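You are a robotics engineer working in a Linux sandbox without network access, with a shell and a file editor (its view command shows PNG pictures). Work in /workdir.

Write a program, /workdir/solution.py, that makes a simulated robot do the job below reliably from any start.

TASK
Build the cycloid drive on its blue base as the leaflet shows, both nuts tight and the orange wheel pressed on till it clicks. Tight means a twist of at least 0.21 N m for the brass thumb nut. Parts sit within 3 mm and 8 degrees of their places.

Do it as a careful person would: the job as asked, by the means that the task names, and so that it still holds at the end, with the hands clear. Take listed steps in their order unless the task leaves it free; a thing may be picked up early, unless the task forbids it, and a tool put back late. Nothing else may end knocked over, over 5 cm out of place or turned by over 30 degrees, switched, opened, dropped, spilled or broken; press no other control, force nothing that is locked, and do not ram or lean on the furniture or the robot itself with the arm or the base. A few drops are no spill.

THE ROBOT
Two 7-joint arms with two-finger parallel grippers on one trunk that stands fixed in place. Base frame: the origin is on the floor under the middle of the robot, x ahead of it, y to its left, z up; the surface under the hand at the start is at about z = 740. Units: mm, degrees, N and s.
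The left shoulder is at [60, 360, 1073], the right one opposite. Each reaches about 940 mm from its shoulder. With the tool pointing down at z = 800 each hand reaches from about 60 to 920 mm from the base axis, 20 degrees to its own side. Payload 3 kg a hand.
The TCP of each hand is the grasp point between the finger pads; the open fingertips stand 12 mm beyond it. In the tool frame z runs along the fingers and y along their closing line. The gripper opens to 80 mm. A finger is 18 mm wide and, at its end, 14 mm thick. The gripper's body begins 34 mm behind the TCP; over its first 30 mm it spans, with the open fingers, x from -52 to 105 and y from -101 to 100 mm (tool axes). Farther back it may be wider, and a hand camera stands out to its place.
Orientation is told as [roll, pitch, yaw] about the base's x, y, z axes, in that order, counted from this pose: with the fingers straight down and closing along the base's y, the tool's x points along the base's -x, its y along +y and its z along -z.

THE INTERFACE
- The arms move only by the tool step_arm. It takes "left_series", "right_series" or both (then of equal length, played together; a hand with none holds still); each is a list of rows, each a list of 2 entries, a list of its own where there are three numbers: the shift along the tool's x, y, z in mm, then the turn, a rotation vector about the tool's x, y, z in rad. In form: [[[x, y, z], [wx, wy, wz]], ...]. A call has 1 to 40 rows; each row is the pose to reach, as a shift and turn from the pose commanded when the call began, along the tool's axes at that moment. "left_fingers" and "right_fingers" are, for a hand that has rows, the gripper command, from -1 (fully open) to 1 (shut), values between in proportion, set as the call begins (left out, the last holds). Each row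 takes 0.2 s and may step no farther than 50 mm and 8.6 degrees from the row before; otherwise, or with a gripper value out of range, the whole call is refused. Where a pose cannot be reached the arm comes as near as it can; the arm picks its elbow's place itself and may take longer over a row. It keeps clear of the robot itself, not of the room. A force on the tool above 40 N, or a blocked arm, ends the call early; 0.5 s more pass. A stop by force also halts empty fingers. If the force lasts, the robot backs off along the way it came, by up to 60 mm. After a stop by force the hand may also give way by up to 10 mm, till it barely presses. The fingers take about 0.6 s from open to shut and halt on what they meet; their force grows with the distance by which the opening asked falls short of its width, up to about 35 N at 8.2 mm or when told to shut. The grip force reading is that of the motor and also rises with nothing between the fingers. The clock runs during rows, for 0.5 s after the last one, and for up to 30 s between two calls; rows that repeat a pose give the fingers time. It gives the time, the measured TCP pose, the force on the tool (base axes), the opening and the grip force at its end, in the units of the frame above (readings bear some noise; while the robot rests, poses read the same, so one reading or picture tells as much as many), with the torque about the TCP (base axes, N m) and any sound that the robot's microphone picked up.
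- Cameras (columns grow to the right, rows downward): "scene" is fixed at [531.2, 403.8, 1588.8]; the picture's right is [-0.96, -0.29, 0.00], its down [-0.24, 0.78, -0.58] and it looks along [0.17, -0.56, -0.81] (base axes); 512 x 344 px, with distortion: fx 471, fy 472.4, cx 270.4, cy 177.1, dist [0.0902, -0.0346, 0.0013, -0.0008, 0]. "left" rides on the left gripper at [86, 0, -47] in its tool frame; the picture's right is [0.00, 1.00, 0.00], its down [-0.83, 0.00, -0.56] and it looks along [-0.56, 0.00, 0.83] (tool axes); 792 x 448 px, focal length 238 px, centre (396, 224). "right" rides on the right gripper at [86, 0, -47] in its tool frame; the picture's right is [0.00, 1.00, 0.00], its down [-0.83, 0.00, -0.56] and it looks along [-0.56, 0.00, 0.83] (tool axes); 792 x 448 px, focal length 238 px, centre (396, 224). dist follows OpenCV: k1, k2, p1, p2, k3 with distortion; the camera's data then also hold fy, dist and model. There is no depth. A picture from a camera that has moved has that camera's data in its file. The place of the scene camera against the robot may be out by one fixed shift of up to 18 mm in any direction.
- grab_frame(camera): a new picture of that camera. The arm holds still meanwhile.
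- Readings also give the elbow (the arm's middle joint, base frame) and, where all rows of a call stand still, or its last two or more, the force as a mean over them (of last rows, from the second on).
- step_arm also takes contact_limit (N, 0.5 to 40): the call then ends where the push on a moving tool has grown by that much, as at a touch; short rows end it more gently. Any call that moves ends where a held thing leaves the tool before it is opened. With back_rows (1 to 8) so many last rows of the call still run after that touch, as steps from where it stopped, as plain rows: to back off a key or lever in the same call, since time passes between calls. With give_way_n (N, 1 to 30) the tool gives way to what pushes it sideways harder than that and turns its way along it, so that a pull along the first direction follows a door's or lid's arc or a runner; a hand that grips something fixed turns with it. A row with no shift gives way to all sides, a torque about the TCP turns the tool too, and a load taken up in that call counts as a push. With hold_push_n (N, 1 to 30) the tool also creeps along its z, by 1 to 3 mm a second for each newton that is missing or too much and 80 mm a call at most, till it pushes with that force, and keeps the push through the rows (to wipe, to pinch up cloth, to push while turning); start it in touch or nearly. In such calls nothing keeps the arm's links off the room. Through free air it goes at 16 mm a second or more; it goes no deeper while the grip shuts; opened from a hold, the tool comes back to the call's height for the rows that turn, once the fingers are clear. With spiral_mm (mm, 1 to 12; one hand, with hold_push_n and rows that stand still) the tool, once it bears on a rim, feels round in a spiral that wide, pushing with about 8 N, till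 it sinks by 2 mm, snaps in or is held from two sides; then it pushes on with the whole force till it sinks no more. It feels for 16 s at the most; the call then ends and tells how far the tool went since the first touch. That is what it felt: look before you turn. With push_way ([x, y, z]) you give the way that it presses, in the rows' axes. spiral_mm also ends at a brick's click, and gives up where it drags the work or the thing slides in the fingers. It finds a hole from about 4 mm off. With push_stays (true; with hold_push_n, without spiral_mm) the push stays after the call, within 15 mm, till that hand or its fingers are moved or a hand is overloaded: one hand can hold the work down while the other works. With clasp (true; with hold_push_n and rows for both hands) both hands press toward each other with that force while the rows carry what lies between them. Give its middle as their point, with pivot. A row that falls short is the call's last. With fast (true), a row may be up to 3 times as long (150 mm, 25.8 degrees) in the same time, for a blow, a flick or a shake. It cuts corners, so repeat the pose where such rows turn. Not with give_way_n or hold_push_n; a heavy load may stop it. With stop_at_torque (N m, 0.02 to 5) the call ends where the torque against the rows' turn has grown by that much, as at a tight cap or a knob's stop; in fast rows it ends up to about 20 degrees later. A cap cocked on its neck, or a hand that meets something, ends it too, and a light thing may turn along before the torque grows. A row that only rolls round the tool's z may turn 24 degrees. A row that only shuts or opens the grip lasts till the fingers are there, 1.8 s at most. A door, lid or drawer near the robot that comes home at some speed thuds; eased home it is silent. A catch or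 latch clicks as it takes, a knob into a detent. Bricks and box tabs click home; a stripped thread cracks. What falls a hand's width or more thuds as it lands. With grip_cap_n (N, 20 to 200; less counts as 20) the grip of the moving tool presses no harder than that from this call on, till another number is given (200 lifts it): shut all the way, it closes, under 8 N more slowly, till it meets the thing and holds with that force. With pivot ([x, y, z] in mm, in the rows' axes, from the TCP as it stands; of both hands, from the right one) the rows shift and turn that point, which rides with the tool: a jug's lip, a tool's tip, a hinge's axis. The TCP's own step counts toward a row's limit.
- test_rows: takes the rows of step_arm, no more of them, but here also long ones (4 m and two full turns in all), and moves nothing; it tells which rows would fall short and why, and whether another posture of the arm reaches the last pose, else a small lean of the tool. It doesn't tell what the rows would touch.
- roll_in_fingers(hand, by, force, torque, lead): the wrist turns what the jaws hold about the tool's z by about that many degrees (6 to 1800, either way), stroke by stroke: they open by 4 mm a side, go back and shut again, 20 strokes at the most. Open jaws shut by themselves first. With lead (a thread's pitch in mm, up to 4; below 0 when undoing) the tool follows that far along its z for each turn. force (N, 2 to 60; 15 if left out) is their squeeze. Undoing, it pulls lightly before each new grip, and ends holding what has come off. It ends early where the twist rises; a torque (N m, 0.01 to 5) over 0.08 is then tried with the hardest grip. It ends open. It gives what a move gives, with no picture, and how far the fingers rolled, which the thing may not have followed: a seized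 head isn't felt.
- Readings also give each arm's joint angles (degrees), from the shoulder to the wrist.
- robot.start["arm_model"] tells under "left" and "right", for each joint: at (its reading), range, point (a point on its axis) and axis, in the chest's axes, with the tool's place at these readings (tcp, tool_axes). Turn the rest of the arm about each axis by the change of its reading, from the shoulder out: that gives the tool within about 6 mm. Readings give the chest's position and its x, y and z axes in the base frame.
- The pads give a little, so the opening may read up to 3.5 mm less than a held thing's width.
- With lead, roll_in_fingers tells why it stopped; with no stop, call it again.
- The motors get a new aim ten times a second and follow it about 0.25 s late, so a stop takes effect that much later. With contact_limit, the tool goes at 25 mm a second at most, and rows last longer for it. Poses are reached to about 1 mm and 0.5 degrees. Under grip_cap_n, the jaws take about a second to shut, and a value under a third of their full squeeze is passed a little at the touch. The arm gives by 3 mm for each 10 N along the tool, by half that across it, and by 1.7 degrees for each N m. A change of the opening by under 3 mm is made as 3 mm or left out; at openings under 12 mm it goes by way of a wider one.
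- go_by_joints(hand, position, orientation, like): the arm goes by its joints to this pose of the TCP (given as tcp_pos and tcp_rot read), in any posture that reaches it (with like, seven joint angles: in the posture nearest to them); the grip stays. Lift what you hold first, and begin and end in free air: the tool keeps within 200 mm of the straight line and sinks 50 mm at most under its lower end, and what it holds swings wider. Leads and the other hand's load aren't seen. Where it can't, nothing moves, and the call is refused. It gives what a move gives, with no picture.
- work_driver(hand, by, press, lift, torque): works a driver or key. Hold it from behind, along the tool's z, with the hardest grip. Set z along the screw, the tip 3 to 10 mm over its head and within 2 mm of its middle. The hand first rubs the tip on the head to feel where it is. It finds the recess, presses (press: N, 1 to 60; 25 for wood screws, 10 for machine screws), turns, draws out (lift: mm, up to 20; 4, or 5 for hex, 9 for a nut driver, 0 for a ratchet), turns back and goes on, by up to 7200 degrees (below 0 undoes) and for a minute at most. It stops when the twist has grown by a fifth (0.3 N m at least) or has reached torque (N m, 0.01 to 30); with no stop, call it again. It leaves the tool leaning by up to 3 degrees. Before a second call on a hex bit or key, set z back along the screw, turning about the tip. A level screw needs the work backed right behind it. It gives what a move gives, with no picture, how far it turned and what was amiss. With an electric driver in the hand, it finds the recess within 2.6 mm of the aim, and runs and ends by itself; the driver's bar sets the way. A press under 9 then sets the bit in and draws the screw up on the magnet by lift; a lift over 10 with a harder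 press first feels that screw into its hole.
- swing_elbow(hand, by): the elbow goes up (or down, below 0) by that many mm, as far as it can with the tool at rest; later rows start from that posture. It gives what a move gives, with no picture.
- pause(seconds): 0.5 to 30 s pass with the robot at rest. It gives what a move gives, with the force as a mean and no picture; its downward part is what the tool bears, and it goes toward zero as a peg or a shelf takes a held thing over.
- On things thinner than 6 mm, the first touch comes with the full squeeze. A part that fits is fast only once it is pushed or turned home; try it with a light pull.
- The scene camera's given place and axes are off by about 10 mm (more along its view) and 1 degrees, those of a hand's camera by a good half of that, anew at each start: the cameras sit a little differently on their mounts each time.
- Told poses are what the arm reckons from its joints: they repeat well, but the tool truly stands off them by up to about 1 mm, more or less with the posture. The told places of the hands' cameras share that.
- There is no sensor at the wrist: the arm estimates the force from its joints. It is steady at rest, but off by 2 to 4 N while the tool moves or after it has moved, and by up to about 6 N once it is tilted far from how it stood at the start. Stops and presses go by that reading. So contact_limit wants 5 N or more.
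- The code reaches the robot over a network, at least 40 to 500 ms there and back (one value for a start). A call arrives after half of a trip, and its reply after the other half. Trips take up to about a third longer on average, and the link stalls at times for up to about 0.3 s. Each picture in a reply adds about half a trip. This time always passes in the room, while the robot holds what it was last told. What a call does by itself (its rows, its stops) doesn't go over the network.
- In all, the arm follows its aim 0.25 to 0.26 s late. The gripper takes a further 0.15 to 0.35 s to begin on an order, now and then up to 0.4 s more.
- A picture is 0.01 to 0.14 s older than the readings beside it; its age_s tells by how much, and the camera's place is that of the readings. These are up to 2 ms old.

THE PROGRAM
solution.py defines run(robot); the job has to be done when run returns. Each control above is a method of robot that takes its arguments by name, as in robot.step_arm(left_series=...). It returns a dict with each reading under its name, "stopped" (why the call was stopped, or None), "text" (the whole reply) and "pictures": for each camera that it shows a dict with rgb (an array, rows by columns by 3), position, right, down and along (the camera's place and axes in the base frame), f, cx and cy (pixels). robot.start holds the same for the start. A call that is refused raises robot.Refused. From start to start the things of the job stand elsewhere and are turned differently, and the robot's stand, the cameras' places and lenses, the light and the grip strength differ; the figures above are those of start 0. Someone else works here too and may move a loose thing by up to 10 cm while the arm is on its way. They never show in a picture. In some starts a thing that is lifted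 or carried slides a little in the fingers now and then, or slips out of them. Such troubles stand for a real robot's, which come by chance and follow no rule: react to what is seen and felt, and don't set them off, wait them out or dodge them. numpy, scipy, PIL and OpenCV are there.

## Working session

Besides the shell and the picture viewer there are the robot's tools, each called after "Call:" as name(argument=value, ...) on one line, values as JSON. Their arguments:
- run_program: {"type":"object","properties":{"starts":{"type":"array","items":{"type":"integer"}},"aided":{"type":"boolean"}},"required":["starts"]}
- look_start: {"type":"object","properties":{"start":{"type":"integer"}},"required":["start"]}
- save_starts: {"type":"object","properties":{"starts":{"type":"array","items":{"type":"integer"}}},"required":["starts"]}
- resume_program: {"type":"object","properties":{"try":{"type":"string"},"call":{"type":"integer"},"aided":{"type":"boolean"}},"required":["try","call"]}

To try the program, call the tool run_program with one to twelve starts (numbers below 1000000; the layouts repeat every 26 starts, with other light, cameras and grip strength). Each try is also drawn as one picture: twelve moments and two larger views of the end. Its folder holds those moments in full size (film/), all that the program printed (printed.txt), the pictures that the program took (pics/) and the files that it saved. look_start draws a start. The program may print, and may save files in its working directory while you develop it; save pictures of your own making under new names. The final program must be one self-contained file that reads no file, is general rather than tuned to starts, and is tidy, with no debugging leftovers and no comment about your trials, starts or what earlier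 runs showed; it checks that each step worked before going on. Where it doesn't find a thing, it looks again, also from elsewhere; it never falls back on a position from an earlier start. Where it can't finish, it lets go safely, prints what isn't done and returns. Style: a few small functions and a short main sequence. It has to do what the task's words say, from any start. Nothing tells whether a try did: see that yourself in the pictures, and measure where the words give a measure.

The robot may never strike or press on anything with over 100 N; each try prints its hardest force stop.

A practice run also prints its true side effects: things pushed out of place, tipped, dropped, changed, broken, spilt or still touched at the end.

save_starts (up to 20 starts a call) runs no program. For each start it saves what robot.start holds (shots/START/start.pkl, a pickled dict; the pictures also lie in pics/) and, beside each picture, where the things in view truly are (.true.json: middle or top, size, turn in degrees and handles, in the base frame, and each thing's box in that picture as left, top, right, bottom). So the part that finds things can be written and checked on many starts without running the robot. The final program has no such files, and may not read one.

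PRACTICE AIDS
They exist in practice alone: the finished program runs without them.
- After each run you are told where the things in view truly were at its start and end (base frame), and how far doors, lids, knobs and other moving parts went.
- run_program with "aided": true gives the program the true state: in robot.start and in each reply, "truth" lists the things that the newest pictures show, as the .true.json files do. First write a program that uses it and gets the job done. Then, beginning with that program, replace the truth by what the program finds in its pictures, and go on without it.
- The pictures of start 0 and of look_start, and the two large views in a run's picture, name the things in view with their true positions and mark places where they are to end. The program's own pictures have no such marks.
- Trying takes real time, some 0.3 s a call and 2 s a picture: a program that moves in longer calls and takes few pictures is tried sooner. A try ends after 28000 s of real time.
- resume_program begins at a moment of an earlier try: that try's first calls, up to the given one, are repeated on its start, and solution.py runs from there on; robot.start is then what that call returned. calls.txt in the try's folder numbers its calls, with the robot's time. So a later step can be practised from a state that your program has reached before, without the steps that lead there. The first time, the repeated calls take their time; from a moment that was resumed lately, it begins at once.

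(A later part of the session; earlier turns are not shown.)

```bash
cd /workdir && cat src/a_model.py src/b_vision.py
```

```text
"""Builds the cycloid drive on its blue base, in the order of the leaflet.

Lengths are in mm, angles in degrees, forces in N and torques in N m.
"""
import re
from contextlib import suppress
from dataclasses import dataclass, replace
from functools import partial
from itertools import product

import cv2
import numpy as np
from scipy.ndimage import maximum_filter1d
from scipy.optimize import least_squares
from scipy.spatial.transform import Rotation

UP = np.array([0.0, 0.0, 1.0])
CORNERS = np.array([[1, 1], [-1, 1], [-1, -1], [1, -1]])


class Trouble(Exception):
    """A step did not work and cannot be put right."""


def spin(yaw, pitch=0.0):
    """Turn about the vertical, after a lean that swings a downward axis ahead."""
    return Rotation.from_euler("ZY", [yaw, -pitch], degrees=True).as_matrix()


def heading(angle):
    """Level unit vectors for one or more angles."""
    angle = np.radians(angle)
    return np.stack([np.cos(angle), np.sin(angle), 0 * angle], -1)


def bearing(vector):
    return np.degrees(np.arctan2(vector[1], vector[0]))


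def wrap(angle, period=360):
    return (angle + period / 2) % period - period / 2


def gap(a, b):
    """Level distance between two points."""
    return np.hypot(a[0] - b[0], a[1] - b[1])


# ---------------------------------------------------------------- the kit

TABLE = 740
STAND = 50           # from the tray's floor to the top of the blue plate
RIM = 7              # the height of the tray's rim over its floor
TRAY_HALF = np.array([155.0, 287.0])
PIN_CIRCLE, POST_SPAN, HOLE_CIRCLE, THROW = 46.0, 70.0, 28.4, 3.45
THREAD = 2150        # the turn that takes a nut from the tip of its post down to the bridge
TIGHT = 0.21


def wall(corners, low, high, count, closed=True):
    """Edge points (x, y, low, high, normal x, normal y) along a path with the thing on its left."""
    path = np.vstack([corners, corners[:1]]) if closed else np.array(corners, float)
    run = np.r_[0, np.cumsum(np.linalg.norm(np.diff(path, axis=0), axis=1))]
    at = (np.arange(count) + 0.5) / count * run[-1]
    here, behind, ahead = (np.c_[np.interp(at + d, run, path[:, 0]), np.interp(at + d, run, path[:, 1])]
                           for d in (0, -0.3, 0.3))
    way = (ahead - behind) / np.linalg.norm(ahead - behind, axis=1, keepdims=True)
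    return np.c_[here, np.full(count, low), np.full(count, high), way[:, 1], -way[:, 0]]


def circle(radius, centre=(0, 0)):
    return np.reshape(radius, (-1, 1)) * heading(np.arange(360.0))[:, :2] + centre[:2]


def drum(radius, low, high, count=40):
    return wall(circle(radius), low, high, count)


def hull(*shapes):
    return cv2.convexHull(np.vstack(shapes).astype(np.float32))[:, 0].astype(float)


def disc_edges():
    turn = np.arange(360.0)
    edges = wall((PIN_CIRCLE * heading(turn + 36) - THROW * heading(6 * turn + 36))[:, :2], 0, 8, 70)
    edges[:, :2] -= 9.5 * edges[:, 4:]
    return edges


def bridge_edges():
    bar = wall(hull(circle(11.8, (-70, 0)), circle(11.8, (70, 0))), 0, 8, 90)
    boss = drum(21.9, 0, 8)
    return np.vstack([bar[abs(bar[:, 0]) > 20], boss[abs(boss[:, 1]) > 14]])


def ring(outer, inner, height):
    return np.vstack([drum(outer, height, height, 32), wall(circle(inner)[::-1], height, height, 32)])


@dataclass(frozen=True, eq=False)
class Kind:
    name: str
    tone: str             # the colour that its edges enclose
    contrast: float       # the step in that tone which counts as a full edge
    edges: np.ndarray
    columns: tuple        # its bulk as upright cylinders (x, radius, top); the fingers take the first
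    grip: float = 0       # height of the TCP over its foot
    period: float = 0     # after this turn its edges look the same; 0 if they are round
    key: float = 0        # after this turn it fits again; 0 if it fits any way round
    count: int = 1
    rest: float = 0       # height of its foot over the tray
    sure: float = 0.75    # the share of its edges that has to show before it is believed in

    @property
    def width(self):
        return 2 * self.columns[0][1]

    @property
    def radius(self):
        return max(abs(x) + radius for x, radius, _ in self.columns)


TRAY = Kind("tray", "beige", 0.12, wall(CORNERS * TRAY_HALF, 0, 3, 100), ((0, 286, 0),), period=180)
PLATE = hull(circle(56.6), circle(11.9, (0, 69.8)), circle(11.9, (0, -69.8)))
BASE = Kind("base", "blue", 0.4, wall(PLATE, -8, 0, 120), ((0, 82, 0),), period=180)
CAM = Kind("cam", "red", 0.6, drum(9.7, 0, 19), ((0, 10, 19),), 16, key=360)
CAM_HOLE = Kind("cam's hole", "dark", 0.3, wall(np.maximum(circle(3.9), [-2.6, -9]) - [THROW, 0], 19, 19, 30),
                ((0, 4, 19),), period=360)
CAM_BEARING = Kind("cam bearing", "dark", 0.35, ring(14.3, 12, 16), ((0, 16, 16),), 15, sure=0.85)
ROLLER = Kind("roller", "light", 0.3, ring(9, 3.8, 17), ((0, 9, 18),), 20.5, count=6, sure=0.88)
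DISC = Kind("lobed disc", "yellow", 0.5, disc_edges(), ((0, 20, 18), (0, 40.5, 8)), 22, 72, 72)
HUB = Kind("hub", "green", 0.4, drum(33.7, 18.5, 21.2, 60), ((0, 8.5, 50), (0, 34, 23)), 41, key=72, sure=0.65)
SPACER = Kind("spacer", "dark", 0.6, np.vstack([drum(7.6, 1.4, 25.3), drum(3, 25.5, 25.5, 16)]),
              ((0, 8, 25.5),), 25, count=2)
BRIDGE = Kind("bridge", "purple", 0.3, bridge_edges(),
              ((0, 21.5, 8), *((x, 12.5, 8) for x in (-70, -56, -42, -28, 28, 42, 56, 70))), 13, 180, 180, rest=10)
TOP_BEARING = Kind("top bearing", "red", 0.25, ring(13.4, 10.3, 10), ((0, 15, 10),), 13.5)
NUT = Kind("nut", "yellow", 0.5, drum(13.4, 5, 14.5), ((0, 14, 15),), 14.5, count=2, sure=0.8)
WHEEL = Kind("wheel", "red", 0.35, drum(22.8, 0.8, 13.5), ((0, 23.5, 14),), 14)
PARTS = BRIDGE, DISC, HUB, WHEEL, TOP_BEARING, CAM, NUT, CAM_BEARING, ROLLER, SPACER


def fallen(kind):
    """The same part lying on its side, with its axis along x. Of a bright one only the lit back counts."""
    _, radius, length = kind.columns[0]
    bright = kind.tone == "light"
    edges = wall(CORNERS * [length / 2 - 0.7 * bright, radius - 0.2], 0, 0, 48)
    bulge = np.sqrt(np.maximum(radius ** 2 - edges[:, 1] ** 2, 0.1 * radius ** 2))
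    edges[:, 2], edges[:, 3] = radius + np.where(bright & (abs(edges[:, 4]) > 0.5), bulge, -bulge), radius + bulge
    return Kind(f"fallen {kind.name}", kind.tone, 0.8 * kind.contrast, edges, ((0, radius, 2 * radius),),
                14.5, period=180, sure=0.85)


FALLEN = {kind: fallen(kind) for kind in (CAM, ROLLER, SPACER)}


@dataclass(eq=False)
class Thing:
    kind: Kind
    pos: np.ndarray       # the middle of its foot; of the base, the middle of the plate's top
    yaw: float = 0.0
    score: float = 0.0    # the share of its edges that a picture showed

    def at(self, x=0.0, y=0.0, z=0.0):
        return self.pos + spin(self.yaw) @ [x, y, z]

    def columns(self):
        """Rows of (x, y, top, radius)."""
        return [[*self.at(x, 0, top), radius] for x, radius, top in self.kind.columns]

    def matches(self, other):
        alike = self.kind is other.kind and abs(self.pos[2] - other.pos[2]) < 1
        return alike and gap(self.pos, other.pos) < 4 and abs(wrap(self.yaw - other.yaw, self.kind.period or 1)) < 8

    def overlaps(self, others):
        return any(gap(column, self.pos) < column[3] + 5 for other in others for column in other.columns())


# ---------------------------------------------------------------- seeing

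CAMERA_PLACE = np.array([86.0, 0.0, -47.0])
CAMERA_AXES = np.array([[0, 1, 0], [-0.8271, 0, -0.5621], [-0.5621, 0, 0.8271]]).T
TONES = {
    "light": lambda r, g, b: np.minimum(np.minimum(r, g), b),
    "dark": lambda r, g, b: -np.maximum(np.maximum(r, g), b),
    "red": lambda r, g, b: r - np.maximum(g, b),
    "green": lambda r, g, b: g - np.maximum(r, b),
    "blue": lambda r, g, b: np.minimum(g, b) - r,
    "yellow": lambda r, g, b: np.minimum(r, g) - b,
    "purple": lambda r, g, b: np.minimum(r, b) - g,
    "beige": lambda r, g, b: np.clip(r - b, 0, 0.5),
}


def sample(image, pixels):
    flat = np.asarray(pixels, np.float32).reshape(-1, 2)
    padded = np.resize(flat, (len(flat) // 1024 + 1, 1024, 2))
    values = cv2.remap(image, padded, None, cv2.INTER_LINEAR, borderMode=cv2.BORDER_REPLICATE)
    return values.reshape(-1, *image.shape[2:])[:len(flat)].reshape(pixels.shape[:-1] + image.shape[2:])


class Shot:
    """A picture of a hand's camera, with the pose of the tool that it was taken from.

    mount is the camera's error: a shift and a turn in its own axes, and a zoom in per cent.
    """

    def __init__(self, picture, pos, rot, opening, mount):
        self.rgb = cv2.GaussianBlur(picture["rgb"].astype(np.float32), (0, 0), 0.6)
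        self.focal, self.centre = picture["f"], np.array([picture["cx"], picture["cy"]])
        self.pos, self.rot, self.opening, self.mount = pos, rot, opening, mount
        self.tones = {}

    def tone(self, name):
        if name not in self.tones:
            self.tones[name] = TONES[name](*cv2.split(np.log(self.rgb + 10)))
        return self.tones[name]

    @property
    def eye(self):
        return self.pos + self.rot @ (CAMERA_PLACE + CAMERA_AXES @ self.mount[:3])

    def project(self, points):
        axes = self.rot @ CAMERA_AXES @ Rotation.from_rotvec(self.mount[3:6], degrees=True).as_matrix()
        seen = (points - self.eye) @ axes
        zoom = self.focal * (1 + self.mount[6] / 100)
        return self.centre + zoom * seen[..., :2] / np.maximum(seen[..., 2:], 1)

    def shows(self, pixels):
        return (abs(pixels - self.centre) < self.centre - 4).all(-1)


def silhouette(shot, kind, pos, rot):
    """The edge points of a thing as the camera sees them, their outward normals and their tangents."""
    edges = kind.edges
    eye = (shot.eye - pos) @ rot
    facing = ((eye[:2] - edges[:, :2]) * edges[:, 4:]).sum(1) > 0
    points = np.c_[edges[:, :2], np.where(facing, edges[:, 2], edges[:, 3])]
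    normals = np.c_[edges[:, 4:], np.zeros(len(edges))]
    return pos + points @ rot.T, normals @ rot.T, np.cross(UP, normals) @ rot.T


def pad_edges(shot):
    """The same for the dark finger pads."""
    lines = [((9.13, 2, 10.17), (9.13, 7, 10.17), (0, 0, 1)), ((9.13, 9.45, 8), (9.13, 9.45, -4), (0, 1, 0)),
             ((7.5, 8.13, -5.29), (-6, 8.13, -5.29), (0, 1, 0)), ((-7.8, 1.5, -5.29), (-7.8, 6.5, -5.29), (-1, 0, 0))]
    rows = [(np.add(point, [0, shot.opening / 2, 0]) * side, np.multiply(out, side), np.subtract(b, a) * side / 10)
            for a, b, out in lines for side in ([1, 1, 1], [1, -1, 1]) for point in np.linspace(a, b, 8)]
    points, normals, tangents = np.transpose(rows, (1, 0, 2)) @ shot.rot.T
    return shot.pos + points, normals, tangents


def across(shot, points, normals, tangents):
    """Pixels of edge points, and the unit steps that cross the edges outward in the picture."""
    pixels = shot.project(points)
    steps = (shot.project(points + 0.1 * tangents) - pixels)[:, ::-1] * [1, -1]
    steps *= np.sign(((shot.project(points + 0.1 * normals) - pixels) * steps).sum(1))[:, None]
    return pixels, steps / (np.linalg.norm(steps, axis=1, keepdims=True) + 1e-12)


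def find_edges(shot, tone, contrast, edges, reach):
    """Where the edges really lie, within reach pixels: pixels, directions across, and how clearly each shows."""
    pixels, steps = across(shot, *edges)
    offsets = np.arange(-reach - 2.5, reach + 2.6, 0.25)
    lines = pixels[:, None] + offsets[:, None] * steps[:, None]
    tones, colours, offsets = sample(shot.tone(tone), lines), sample(shot.rgb, lines), offsets[5:-5]
    clear = np.clip((tones[:, :-10] - tones[:, 10:]) / contrast, 0, 1) * shot.shows(pixels)[:, None]
    slope = np.linalg.norm(colours[:, 3:-7] - colours[:, 7:-3], axis=2)
    best = np.argmax(clear * np.sqrt(slope) * np.exp(-0.5 * (offsets / reach) ** 2), 1)[:, None]
    crest = np.clip(slope - 0.6 * np.take_along_axis(slope, best, 1), 0, None) * (abs(offsets - offsets[best]) < 1.3)
    shift = (crest * offsets).sum(1) / (crest.sum(1) + 1e-9)
    return pixels + shift[:, None] * steps, steps, np.take_along_axis(clear, best, 1)[:, 0]


def fit_edges(model, guess, spread, reaches=(3, 2, 1.5)):
    """Varies the numbers in guess, by about spread, till the model's edges lie on those in the pictures.

    model(numbers) lists (shot, tone, contrast, edges). Gives the numbers and the share of edges that fit.
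    """
    guess, spread = np.array(guess, float), np.array(spread, float)
    change = np.zeros(len(guess))
    for reach in reaches:
        found = [find_edges(*part, reach) for part in model(guess + change * spread)]
        pixels, steps, clear = (np.concatenate(column) for column in zip(*found))

        def misses(change):
            now = np.concatenate([shot.project(edges[0]) for shot, _, _, edges in model(guess + change * spread)])
            return ((now - pixels) * steps).sum(1)

        def costs(change):
            miss = misses(change) / (0.25 * reach)
            return np.r_[np.sign(miss) * clear * np.sqrt(np.log1p(miss ** 2)), change]

        change = least_squares(costs, change, max_nfev=8).x
    return guess + change * spread, np.mean(clear * (abs(misses(change)) < 1.2))


def refine(shot, thing, spread=(3, 3, 0.01, 5), reaches=(3, 2, 1.5), riders=()):
    """The thing, moved (x, y, z, yaw) to where the picture shows it and the riders, given in its own axes."""
    kind = thing.kind

    def model(x):
        rot = spin(x[3])
        return [(shot, t.kind.tone, t.kind.contrast, silhouette(shot, t.kind, x[:3] + rot @ t.pos, rot))
                for t in (Thing(kind, np.zeros(3)), *riders)]

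    spread = np.multiply(spread, [1, 1, 1, kind.period > 0])
    x, score = fit_edges(model, [*thing.pos, thing.yaw], spread, reaches)
    return Thing(kind, x[:3], x[3], score)


def search(shot, thing, span, turn, finest=1.5):
    """The thing, moved to the best match within span mm and turn degrees, from coarse to fine."""
    kind, tone = thing.kind, shot.tone(thing.kind.tone)
    while span > finest:
        step = span / 5
        shifts = np.mgrid[-5:6, -5:6, 0:1].reshape(3, -1).T * step
        turn_step = np.degrees(step / kind.radius)
        tried = []
        for yaw in thing.yaw + (np.arange(-turn, turn + 1e-6, turn_step) if kind.period else np.zeros(1)):
            points, normals, _ = silhouette(shot, kind, thing.pos, spin(yaw))
            inner, outer = (shot.project(points + side * max(step, 1) * normals + shifts[:, None]) for side in (-1, 1))
            rise = (sample(tone, inner) - sample(tone, outer)) * shot.shows(inner) / kind.contrast
            scores = np.tanh(rise).mean(1)
            tried.append(Thing(kind, thing.pos + shifts[scores.argmax()], yaw, scores.max()))
        thing = max(tried, key=lambda t: t.score)
        span, turn = 1.5 * step, 1.5 * turn_step
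    return thing


def inner_tone(shot, thing):
    points, normals, _ = silhouette(shot, thing.kind, thing.pos, spin(thing.yaw))
    return np.median(sample(shot.tone(thing.kind.tone), shot.project(points - 1.2 * normals)))


def detect(shot, kind, centre, half, least=0.6):
    """All things of a kind that stand at the height of centre, within half (x, y) of it; the clearest first."""
    cell = max(1.5, kind.radius / 15)
    grid = centre + np.moveaxis(np.mgrid[-half[0]:half[0]:cell, -half[1]:half[1]:cell, 0:1][..., 0], 0, -1)
    pixels = shot.project(grid + kind.edges[:, 2:4].mean() * UP)
    tone, shown = sample(shot.tone(kind.tone), pixels), shot.shows(pixels)
    if not shown.any():
        return []
    ground = np.median(tone[shown])
    tone = np.where(shown, tone - ground, 0).astype(np.float32)
    if kind.edges[0, 2] == kind.edges[0, 3]:
        size = int(kind.radius / cell) + 2
        kernel = np.zeros((2 * size + 1, 2 * size + 1), np.float32)
        for side in (-1, 1):
            spots = np.round((kind.edges[:, :2] + side * kind.edges[:, 4:]) / cell).astype(int) + size
            np.add.at(kernel, tuple(spots.T), -side / len(spots))
        blobs, span = cv2.filter2D(tone, -1, kernel), 3
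    else:
        blobs = cv2.GaussianBlur(tone, (0, 0), 0.6 * min(kind.radius, 130) / cell)
        span = np.clip(0.5 * kind.radius, 7, 60)
    peaks = (blobs == cv2.dilate(blobs, np.ones((9, 9)))) & (blobs > 0.2 * kind.contrast)
    found = []
    for seed in grid[peaks][np.argsort(-blobs[peaks])][:30]:
        thing = search(shot, Thing(kind, seed), span, kind.period / 2)
        if thing.score > 0.6 * least and inner_tone(shot, thing) > ground + 0.2 * kind.contrast:
            found.append(refine(shot, thing))
    found = sorted((t for t in found if t.score > least), key=lambda t: -t.score)
    return [t for i, t in enumerate(found) if all(gap(t.pos, u.pos) > kind.radius for u in found[:i])]


def agreed(found, least):
    """Of the things found in several pictures, those on which these agree, the best borne out first."""
    support = {t: sum(u.score * (1 - gap(t.pos, u.pos) / 20) for u in found if t.matches(u)) for t in found}
    note('agreed', *[(t, support[t]) for t in sorted(found, key=lambda t: -support[t])[:3]]) if found else None  #DBG
    return sorted((t for t in found if support[t] > least), key=lambda t: -support[t])


def cam_yaw(shot, cam):
    """The way from the cam's hole to its middle, or None if the hole doesn't show."""
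    hole = search(shot, Thing(CAM_HOLE, cam.pos), 1.6, 180)
    hole = refine(shot, hole, (0.5, 0.5, 0.01, 20), (2, 1.5))
    way = cam.pos - hole.at(-THROW)
    return bearing(way) if hole.score > 0.7 and abs(np.linalg.norm(way) - THROW) < 1.2 else None


def pin_scores(shot, hub, yaws):
    """For each yaw of the hub, how plainly the sides of its bright pins show under the flange."""
    axes = hub.pos + HOLE_CIRCLE * heading(yaws[:, None] + 72.0 * np.arange(5))
    points = axes[:, :, None] + np.arange(2.0, 17)[:, None] * UP
    sight = shot.eye - points
    under = points + sight * ((hub.pos[2] + 19 - points[..., 2:]) / sight[..., 2:]) - hub.pos
    open_view = np.linalg.norm(under[..., :2], axis=-1, keepdims=True) > 35
    side = np.cross(UP, sight)
    side /= np.linalg.norm(side, axis=-1, keepdims=True)
    steps = []
    for way in (-side, side):
        inner, outer = (np.log(sample(shot.rgb, shot.project(points + r * way)) + 10) for r in (2.4, 3.6))
        steps.append(np.linalg.norm(((inner - outer) * open_view).sum(2), axis=-1))
    scores = np.sqrt(steps[0] * steps[1]).sum(1) / (open_view.sum((1, 2, 3)) + 4)
    return scores / scores.mean()


def rough_mount(shot):
    """The camera's shift on its mount, from where it shows the finger pads."""
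    points, normals, _ = pad_edges(shot)
    shifts = np.mgrid[-16:16:0.8, -16:16:0.8, -22:22:1.5].reshape(3, -1).T
    moved = points - (shifts @ (shot.rot @ CAMERA_AXES).T)[:, None]
    inner, outer = (sample(shot.tone("dark"), shot.project(moved + side * normals)) for side in (-1, 1))
    return shot.mount + np.r_[shifts[np.tanh((inner - outer) / 0.5).mean(1).argmax()], np.zeros(4)]


def fit_mount(shots, base, base_spread):
    """The camera's mount and the base, fitted together to the pads and the plate in several pictures."""

    def model(x):
        parts = []
        for k, shot in enumerate(shots):
            shot.mount = x[:7]
            place = x[7:10] + x[11 + 3 * k:14 + 3 * k]
            parts += [(shot, "dark", 0.7, pad_edges(shot)),
                      (shot, BASE.tone, BASE.contrast, silhouette(shot, BASE, place, spin(x[10])))]
        return parts

    guess = np.r_[shots[0].mount, base.pos, base.yaw, np.zeros(3 * len(shots))]
    spread = np.r_[[5, 5, 5, 1, 1, 1, 0.3], base_spread, np.full(3 * len(shots), 0.1)]
    x, score = fit_edges(model, guess, spread, (8, 5, 3, 2, 1.5))
    return x[:7], Thing(BASE, x[7:10], x[10], score)


def find_tray(shots, base):
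    """The tray that the base stands on: sought in the first picture, then fitted to all of them."""
    seeds = [Thing(TRAY, base.at(x, y, -STAND), base.yaw) for x in range(-100, 101, 50) for y in range(-150, 151, 50)]
    tray = max((search(shots[0], seed, 30, 4, 10) for seed in seeds), key=lambda t: t.score)

    def model(x):
        return [(shot, TRAY.tone, TRAY.contrast, silhouette(shot, TRAY, x[:3], spin(x[3]))) for shot in shots]

    x, _ = fit_edges(model, [*tray.pos, tray.yaw], (4, 4, 0.01, 1), (5, 3, 2))
    return Thing(TRAY, x[:3], x[3], tray.score)
```

```bash
cd /workdir && cat src/c_arm.py
```

```text
# ---------------------------------------------------------------- the arms

DOWN = np.diag([-1.0, 1.0, -1.0])
TRAVEL = TABLE + 162     # at this height a held part clears all that stands on the tray
REACH = 714              # from the shoulder to the wrist
YAW_STEP = 4
YAWS = np.arange(-300.0, 300, YAW_STEP)


class Slipped(Exception):
    """The part is not in the fingers, or not as it should be."""


class Arm:
    """One arm. Its tool's attitude is a yaw and a pitch about the closing line (see spin)."""

    def __init__(self, robot, side):
        self.robot, self.side, self.sign = robot, side, 1 if side == "left" else -1
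        self.shoulder = np.array([60.0, 360 * self.sign, 1073])
        self.reply, self.mount, self.held = robot.start, np.zeros(7), None
        self.calibrated = self.parked = self.clicked = False
        self.aim, self.aim_rot, self.yaw, self.pitch = self.pos, self.rot, self.read_yaw(), -self.read("tcp_rot")[1]

    def read(self, name):
        return self.reply[f"{self.side}_{name}"]

    @property
    def pos(self):
        return np.array(self.read("tcp_pos"), float)

    @property
    def rot(self):
        return Rotation.from_euler("xyz", self.read("tcp_rot"), degrees=True).as_matrix() @ DOWN

    def read_yaw(self):
        middle = np.mean(self.yaw_range(self.pos))
        return middle + wrap(self.read("tcp_rot")[2] - middle)

    def yaw_range(self, pos):
        return bearing(pos - self.shoulder) - 50 * self.sign + np.array([-153, 153])

    def stretch(self, pos, yaw=0.0, pitch=0.0):
        """How far the wrist is from the shoulder with the tool at this pose, for one or more yaws."""
        axis = np.sin(np.radians(pitch)) * heading(yaw) - np.cos(np.radians(pitch)) * UP
        wrist = pos - 207 * axis - self.shoulder
        return np.hypot((wrist * axis).sum(-1), np.linalg.norm(np.cross(wrist, axis), axis=-1) - 88)

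    def send(self, rows, opening=None, **limits):
        if opening is not None:
            limits[f"{self.side}_fingers"] = float(np.clip(1 - opening / 40, -1, 1))
        self.reply = self.robot.step_arm(**{f"{self.side}_series": rows}, **limits)
        self.clicked |= bool(re.search("^heard.*(snap|click)", self.reply["text"], re.MULTILINE))
        self.parked = False
        note_call(self, len(rows), limits)  #DBG

    def move(self, pos=None, yaw=None, pitch=None, step=45, turn=20, rest=0, opening=None, **limits):
        """Goes straight to a pose, drawn in where that is out of reach. Tells whether it got there unstopped."""
        start = np.r_[self.aim, self.yaw, self.pitch]
        goal = np.r_[self.aim if pos is None else pos, self.yaw if yaw is None else yaw,
                     self.pitch if pitch is None else pitch]
        angle = np.hypot(*(goal - start)[3:])
        count = int(min(np.ceil(max(np.linalg.norm((goal - start)[:3]) / step, angle / turn, 1)), 40 - rest))
        rows, rotvec = [], np.zeros(3)
        for pose in np.linspace(start, goal, count + 1)[1:]:
            pos, rot = pose[:3], spin(*pose[3:]) @ DOWN
            pos = pos - max(self.stretch(pos, *pose[3:]) - REACH - 2, 0) * heading(bearing(pos - self.shoulder))
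            before, rotvec = rotvec, Rotation.from_matrix(self.aim_rot.T @ rot).as_rotvec()
            if before @ rotvec < -0.2:
                rotvec = rotvec * (1 - 2 * np.pi / np.linalg.norm(rotvec))
            rows.append([((pos - self.aim) @ self.aim_rot).tolist(), rotvec.tolist()])
        if angle / count > 7 or step > 45:
            limits["fast"] = True
        self.send(rows + rows[-1:] * rest, opening, **limits)
        arrived = not self.reply["stopped"] and "out of reach" not in self.reply["text"]
        self.aim, self.aim_rot, self.yaw, self.pitch = pos, rot, goal[3], goal[4]
        if not arrived or "hold_push_n" in limits:
            self.aim = self.pos
        if not arrived and angle > 0:
            self.aim_rot, self.yaw, self.pitch = self.rot, self.read_yaw(), -self.read("tcp_rot")[1]
        if arrived and rest and not limits.keys() - {"fast", f"{self.side}_fingers"}:
            self.learn_aim()
        if self.held and self.read("opening") < self.held.kind.width - 5:
            raise Slipped(f"the {self.held.kind.name} left the fingers")
        return arrived

    def learn_aim(self):
        """At rest in free air the readings tell where the arm's own aim lies, save for some sticking."""
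        miss = self.pos - self.aim
        self.aim = self.aim + miss * (0.8 if np.linalg.norm(miss) > 1.2 else 0.4)
        self.aim_rot = Rotation.from_matrix([self.aim_rot, self.rot]).mean([0.6, 0.4]).as_matrix()

    def rise(self, height=TRAVEL, step=40, rest=0):
        if self.aim[2] < height - 3:
            self.move(np.r_[self.aim[:2], height], step=step, rest=rest)

    def travel(self, pos, yaw, pitch=0.0, height=TRAVEL, rest=0, opening=None):
        """Goes up, then across to above pos."""
        self.rise()
        goal = np.r_[pos[:2], height]
        for _ in range(2):
            if self.move(goal, yaw, pitch, 35 if self.held else 60, rest=rest, opening=opening):
                return
        raise Trouble(f"the {self.side} arm is held up on its way")

    def park(self):
        if not self.parked:
            self.travel(self.shoulder + [440, 70 * self.sign, 0], 0, height=TRAVEL + 90)
            self.parked = True

    def fingers(self, opening):
        self.send([[[0, 0, 0], [0, 0, 0]]], opening)

    def press(self, force, rows=3, **limits):
        """Bears straight down with this force, and gives the height that the tool came to."""
        way = (-UP @ self.aim_rot).tolist()
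        self.send([[[0, 0, 0], [0, 0, 0]]] * rows, hold_push_n=force, push_way=way, **limits)
        self.aim = self.pos
        return self.pos[2]

    def look(self):
        picture = self.robot.grab_frame(camera=self.side)["pictures"][self.side]
        note_shot(self)  #DBG
        return Shot(picture, self.pos, self.rot, self.read("opening"), self.mount)

    def look_from(self, pos, yaw, height=TRAVEL):
        self.travel(pos, yaw, height=height, rest=3, opening=80)
        return self.look()

    def take(self, thing):
        """Shuts the fingers on a thing and keeps its place in them, in axes that turn with the tool's yaw."""
        self.fingers(0)
        if not -0.5 < thing.kind.width - self.read("opening") < 2.2 + 0.03 * thing.kind.width:
            raise Slipped(f"the fingers did not shut on the {thing.kind.name}")
        yaw = self.read_yaw()
        self.held = Thing(thing.kind, (thing.pos - self.pos) @ spin(yaw) * [1, 0, 1], thing.yaw - yaw)

    def carried(self):
        """The held thing, where the arm reckons it to be."""
        yaw = self.read_yaw()
        return Thing(self.held.kind, self.pos + spin(yaw) @ self.held.pos, self.held.yaw + yaw)

    def release(self, width):
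        self.held = None
        self.fingers(width + 8)


# ---------------------------------------------------------------- choosing a grasp

def hand_points(opening):
    """Points on the outside of the hand (tool axes), each with the extra nearness that it is allowed from above."""

    def slab(xs, ys, z, allowed=0):
        return [(x, y, z, allowed) for x in xs for y in ys]

    points = []
    for z, outside in ((12, 14.5), (-5, 14.5), (-15, 21), (-25, 27)):
        ys = opening / 2 + np.linspace(0, outside, 4)
        points += slab((-9, 0, 9), np.r_[ys, -ys], z, 4)
    along = np.linspace(-102, 102, 27)
    points += slab((-17, -6, 6, 17), along, -34) + slab((-28, 28), along, -52) + slab((-32, 32), along, -100)
    points += slab((-53, -41, -29), along[11:16], -41) + slab((-53,), along[11:16], -85)
    points += slab((40, 50, 60), (-8, 0, 8), -60) + slab((72, 82, 92, 102), along[10:17], -46)
    return np.array(points + slab((112,), along[10:17], -60))


def clearance(points, allowed, columns, tray):
    """For each set of hand points, the least room to the columns, the tray's rim and what stands around it."""
    x, y, z = np.moveaxis((points - tray.pos) @ spin(tray.yaw), -1, 0)
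    rim = np.maximum(np.minimum(TRAY_HALF[0] - abs(x), TRAY_HALF[1] - abs(y)) - 7, z - RIM)
    bins = np.maximum(TRAY_HALF[1] + 14 - abs(y), z - np.where(y > 0, 47, 37))
    leaflet = np.maximum(TRAY_HALF[0] + 22 + 0.45 * z - x, y - 260)
    room = np.min([rim, bins, leaflet, z + allowed], axis=0)
    for column_x, column_y, top, radius in columns:
        beside = np.hypot(points[..., 0] - column_x, points[..., 1] - column_y) - radius - 1.5
        room = np.minimum(room, np.maximum(beside, points[..., 2] + allowed - top))
    return room.min(-1)


def grip_height(kind, pitch):
    return kind.grip + 9 * abs(np.sin(np.radians(pitch))) - 12 * (1 - np.cos(np.radians(pitch)))


def pose_costs(arm, thing, yaws, pitch, columns, tray):
    """For each yaw, what speaks against holding the thing where it is; infinite without the least room."""
    least = 0.3 if thing.pos[2] > tray.pos[2] + STAND / 2 else 2.0
    pos = thing.pos + grip_height(thing.kind, pitch) * UP
    low, high = arm.yaw_range(pos)
    stretch = arm.stretch(pos, yaws, pitch)
    reached = (low <= yaws) & (yaws <= high) & (stretch <= REACH)
    room = np.zeros(len(yaws))
    if reached.any():
        hand = hand_points(thing.kind.width + 10)
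        points = pos + np.array([hand[:, :3] @ (spin(yaw, pitch) @ DOWN).T for yaw in yaws[reached]])
        near = [c for c in columns + thing.columns()[1:] if gap(c, pos) < 150 + c[3]]
        room[reached] = clearance(points, hand[:, 3], near, tray)
    return np.where(room > least, 1.5 * np.maximum(6 - room, 0) ** 2 + 0.5 * np.maximum(stretch - 700, 0), np.inf)


@dataclass
class Move:
    cost: float
    arm: Arm
    thing: Thing
    goal: Thing
    pitch: float
    pick_yaw: float
    place_yaw: float
    lift: float = 0       # how much higher than usual the fingers take hold
    tip: float = 0        # the change of pitch on the way, which stands a fallen thing up


def grasp_yaws(thing, tip):
    """A fallen thing is taken about square to its axis; a roller that is only moved may be taken by its ends too."""
    if thing.kind not in FALLEN.values():
        return YAWS
    return YAWS[abs(wrap(YAWS - thing.yaw, 90 if thing.kind is FALLEN[ROLLER] and not tip else 180)) < 14]


def plan_move(arm, thing, goal, pitches, columns, tray, key=0, liked_yaw=0, tip=0):
    """The best way for an arm to carry a thing to its goal, or None."""
    picks = grasp_yaws(thing, tip) - (wrap(goal.yaw - thing.yaw, YAW_STEP) if key else 0)
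    turns = YAWS - picks[:, None]
    misfit = abs(wrap(thing.yaw + turns - goal.yaw, key)) > 1 if key else np.zeros(turns.shape, bool)
    best = None
    for pitch in pitches:
        if best and best.cost < abs(pitch):
            break
        costs = pose_costs(arm, replace(goal, kind=thing.kind), YAWS, pitch + tip, columns, tray)
        if thing.kind is HUB:     # its pins show only once it is lifted, so it may need up to half a key's turn more
            costs = maximum_filter1d(costs, key // YAW_STEP + 1)
        costs += 0.04 * abs(YAWS - liked_yaw) + abs(pitch)
        if np.isfinite(costs.min()):
            costs = costs + pose_costs(arm, thing, picks, pitch, columns, tray)[:, None]
            costs += 0.02 * (abs(turns) + abs(picks - arm.yaw)[:, None])
            costs[misfit] = np.inf
            i, j = np.unravel_index(costs.argmin(), costs.shape)
            if costs[i, j] < (best.cost if best else np.inf):
                best = Move(costs[i, j], arm, thing, goal, pitch, picks[i], YAWS[j], tip=tip)
    return best
```

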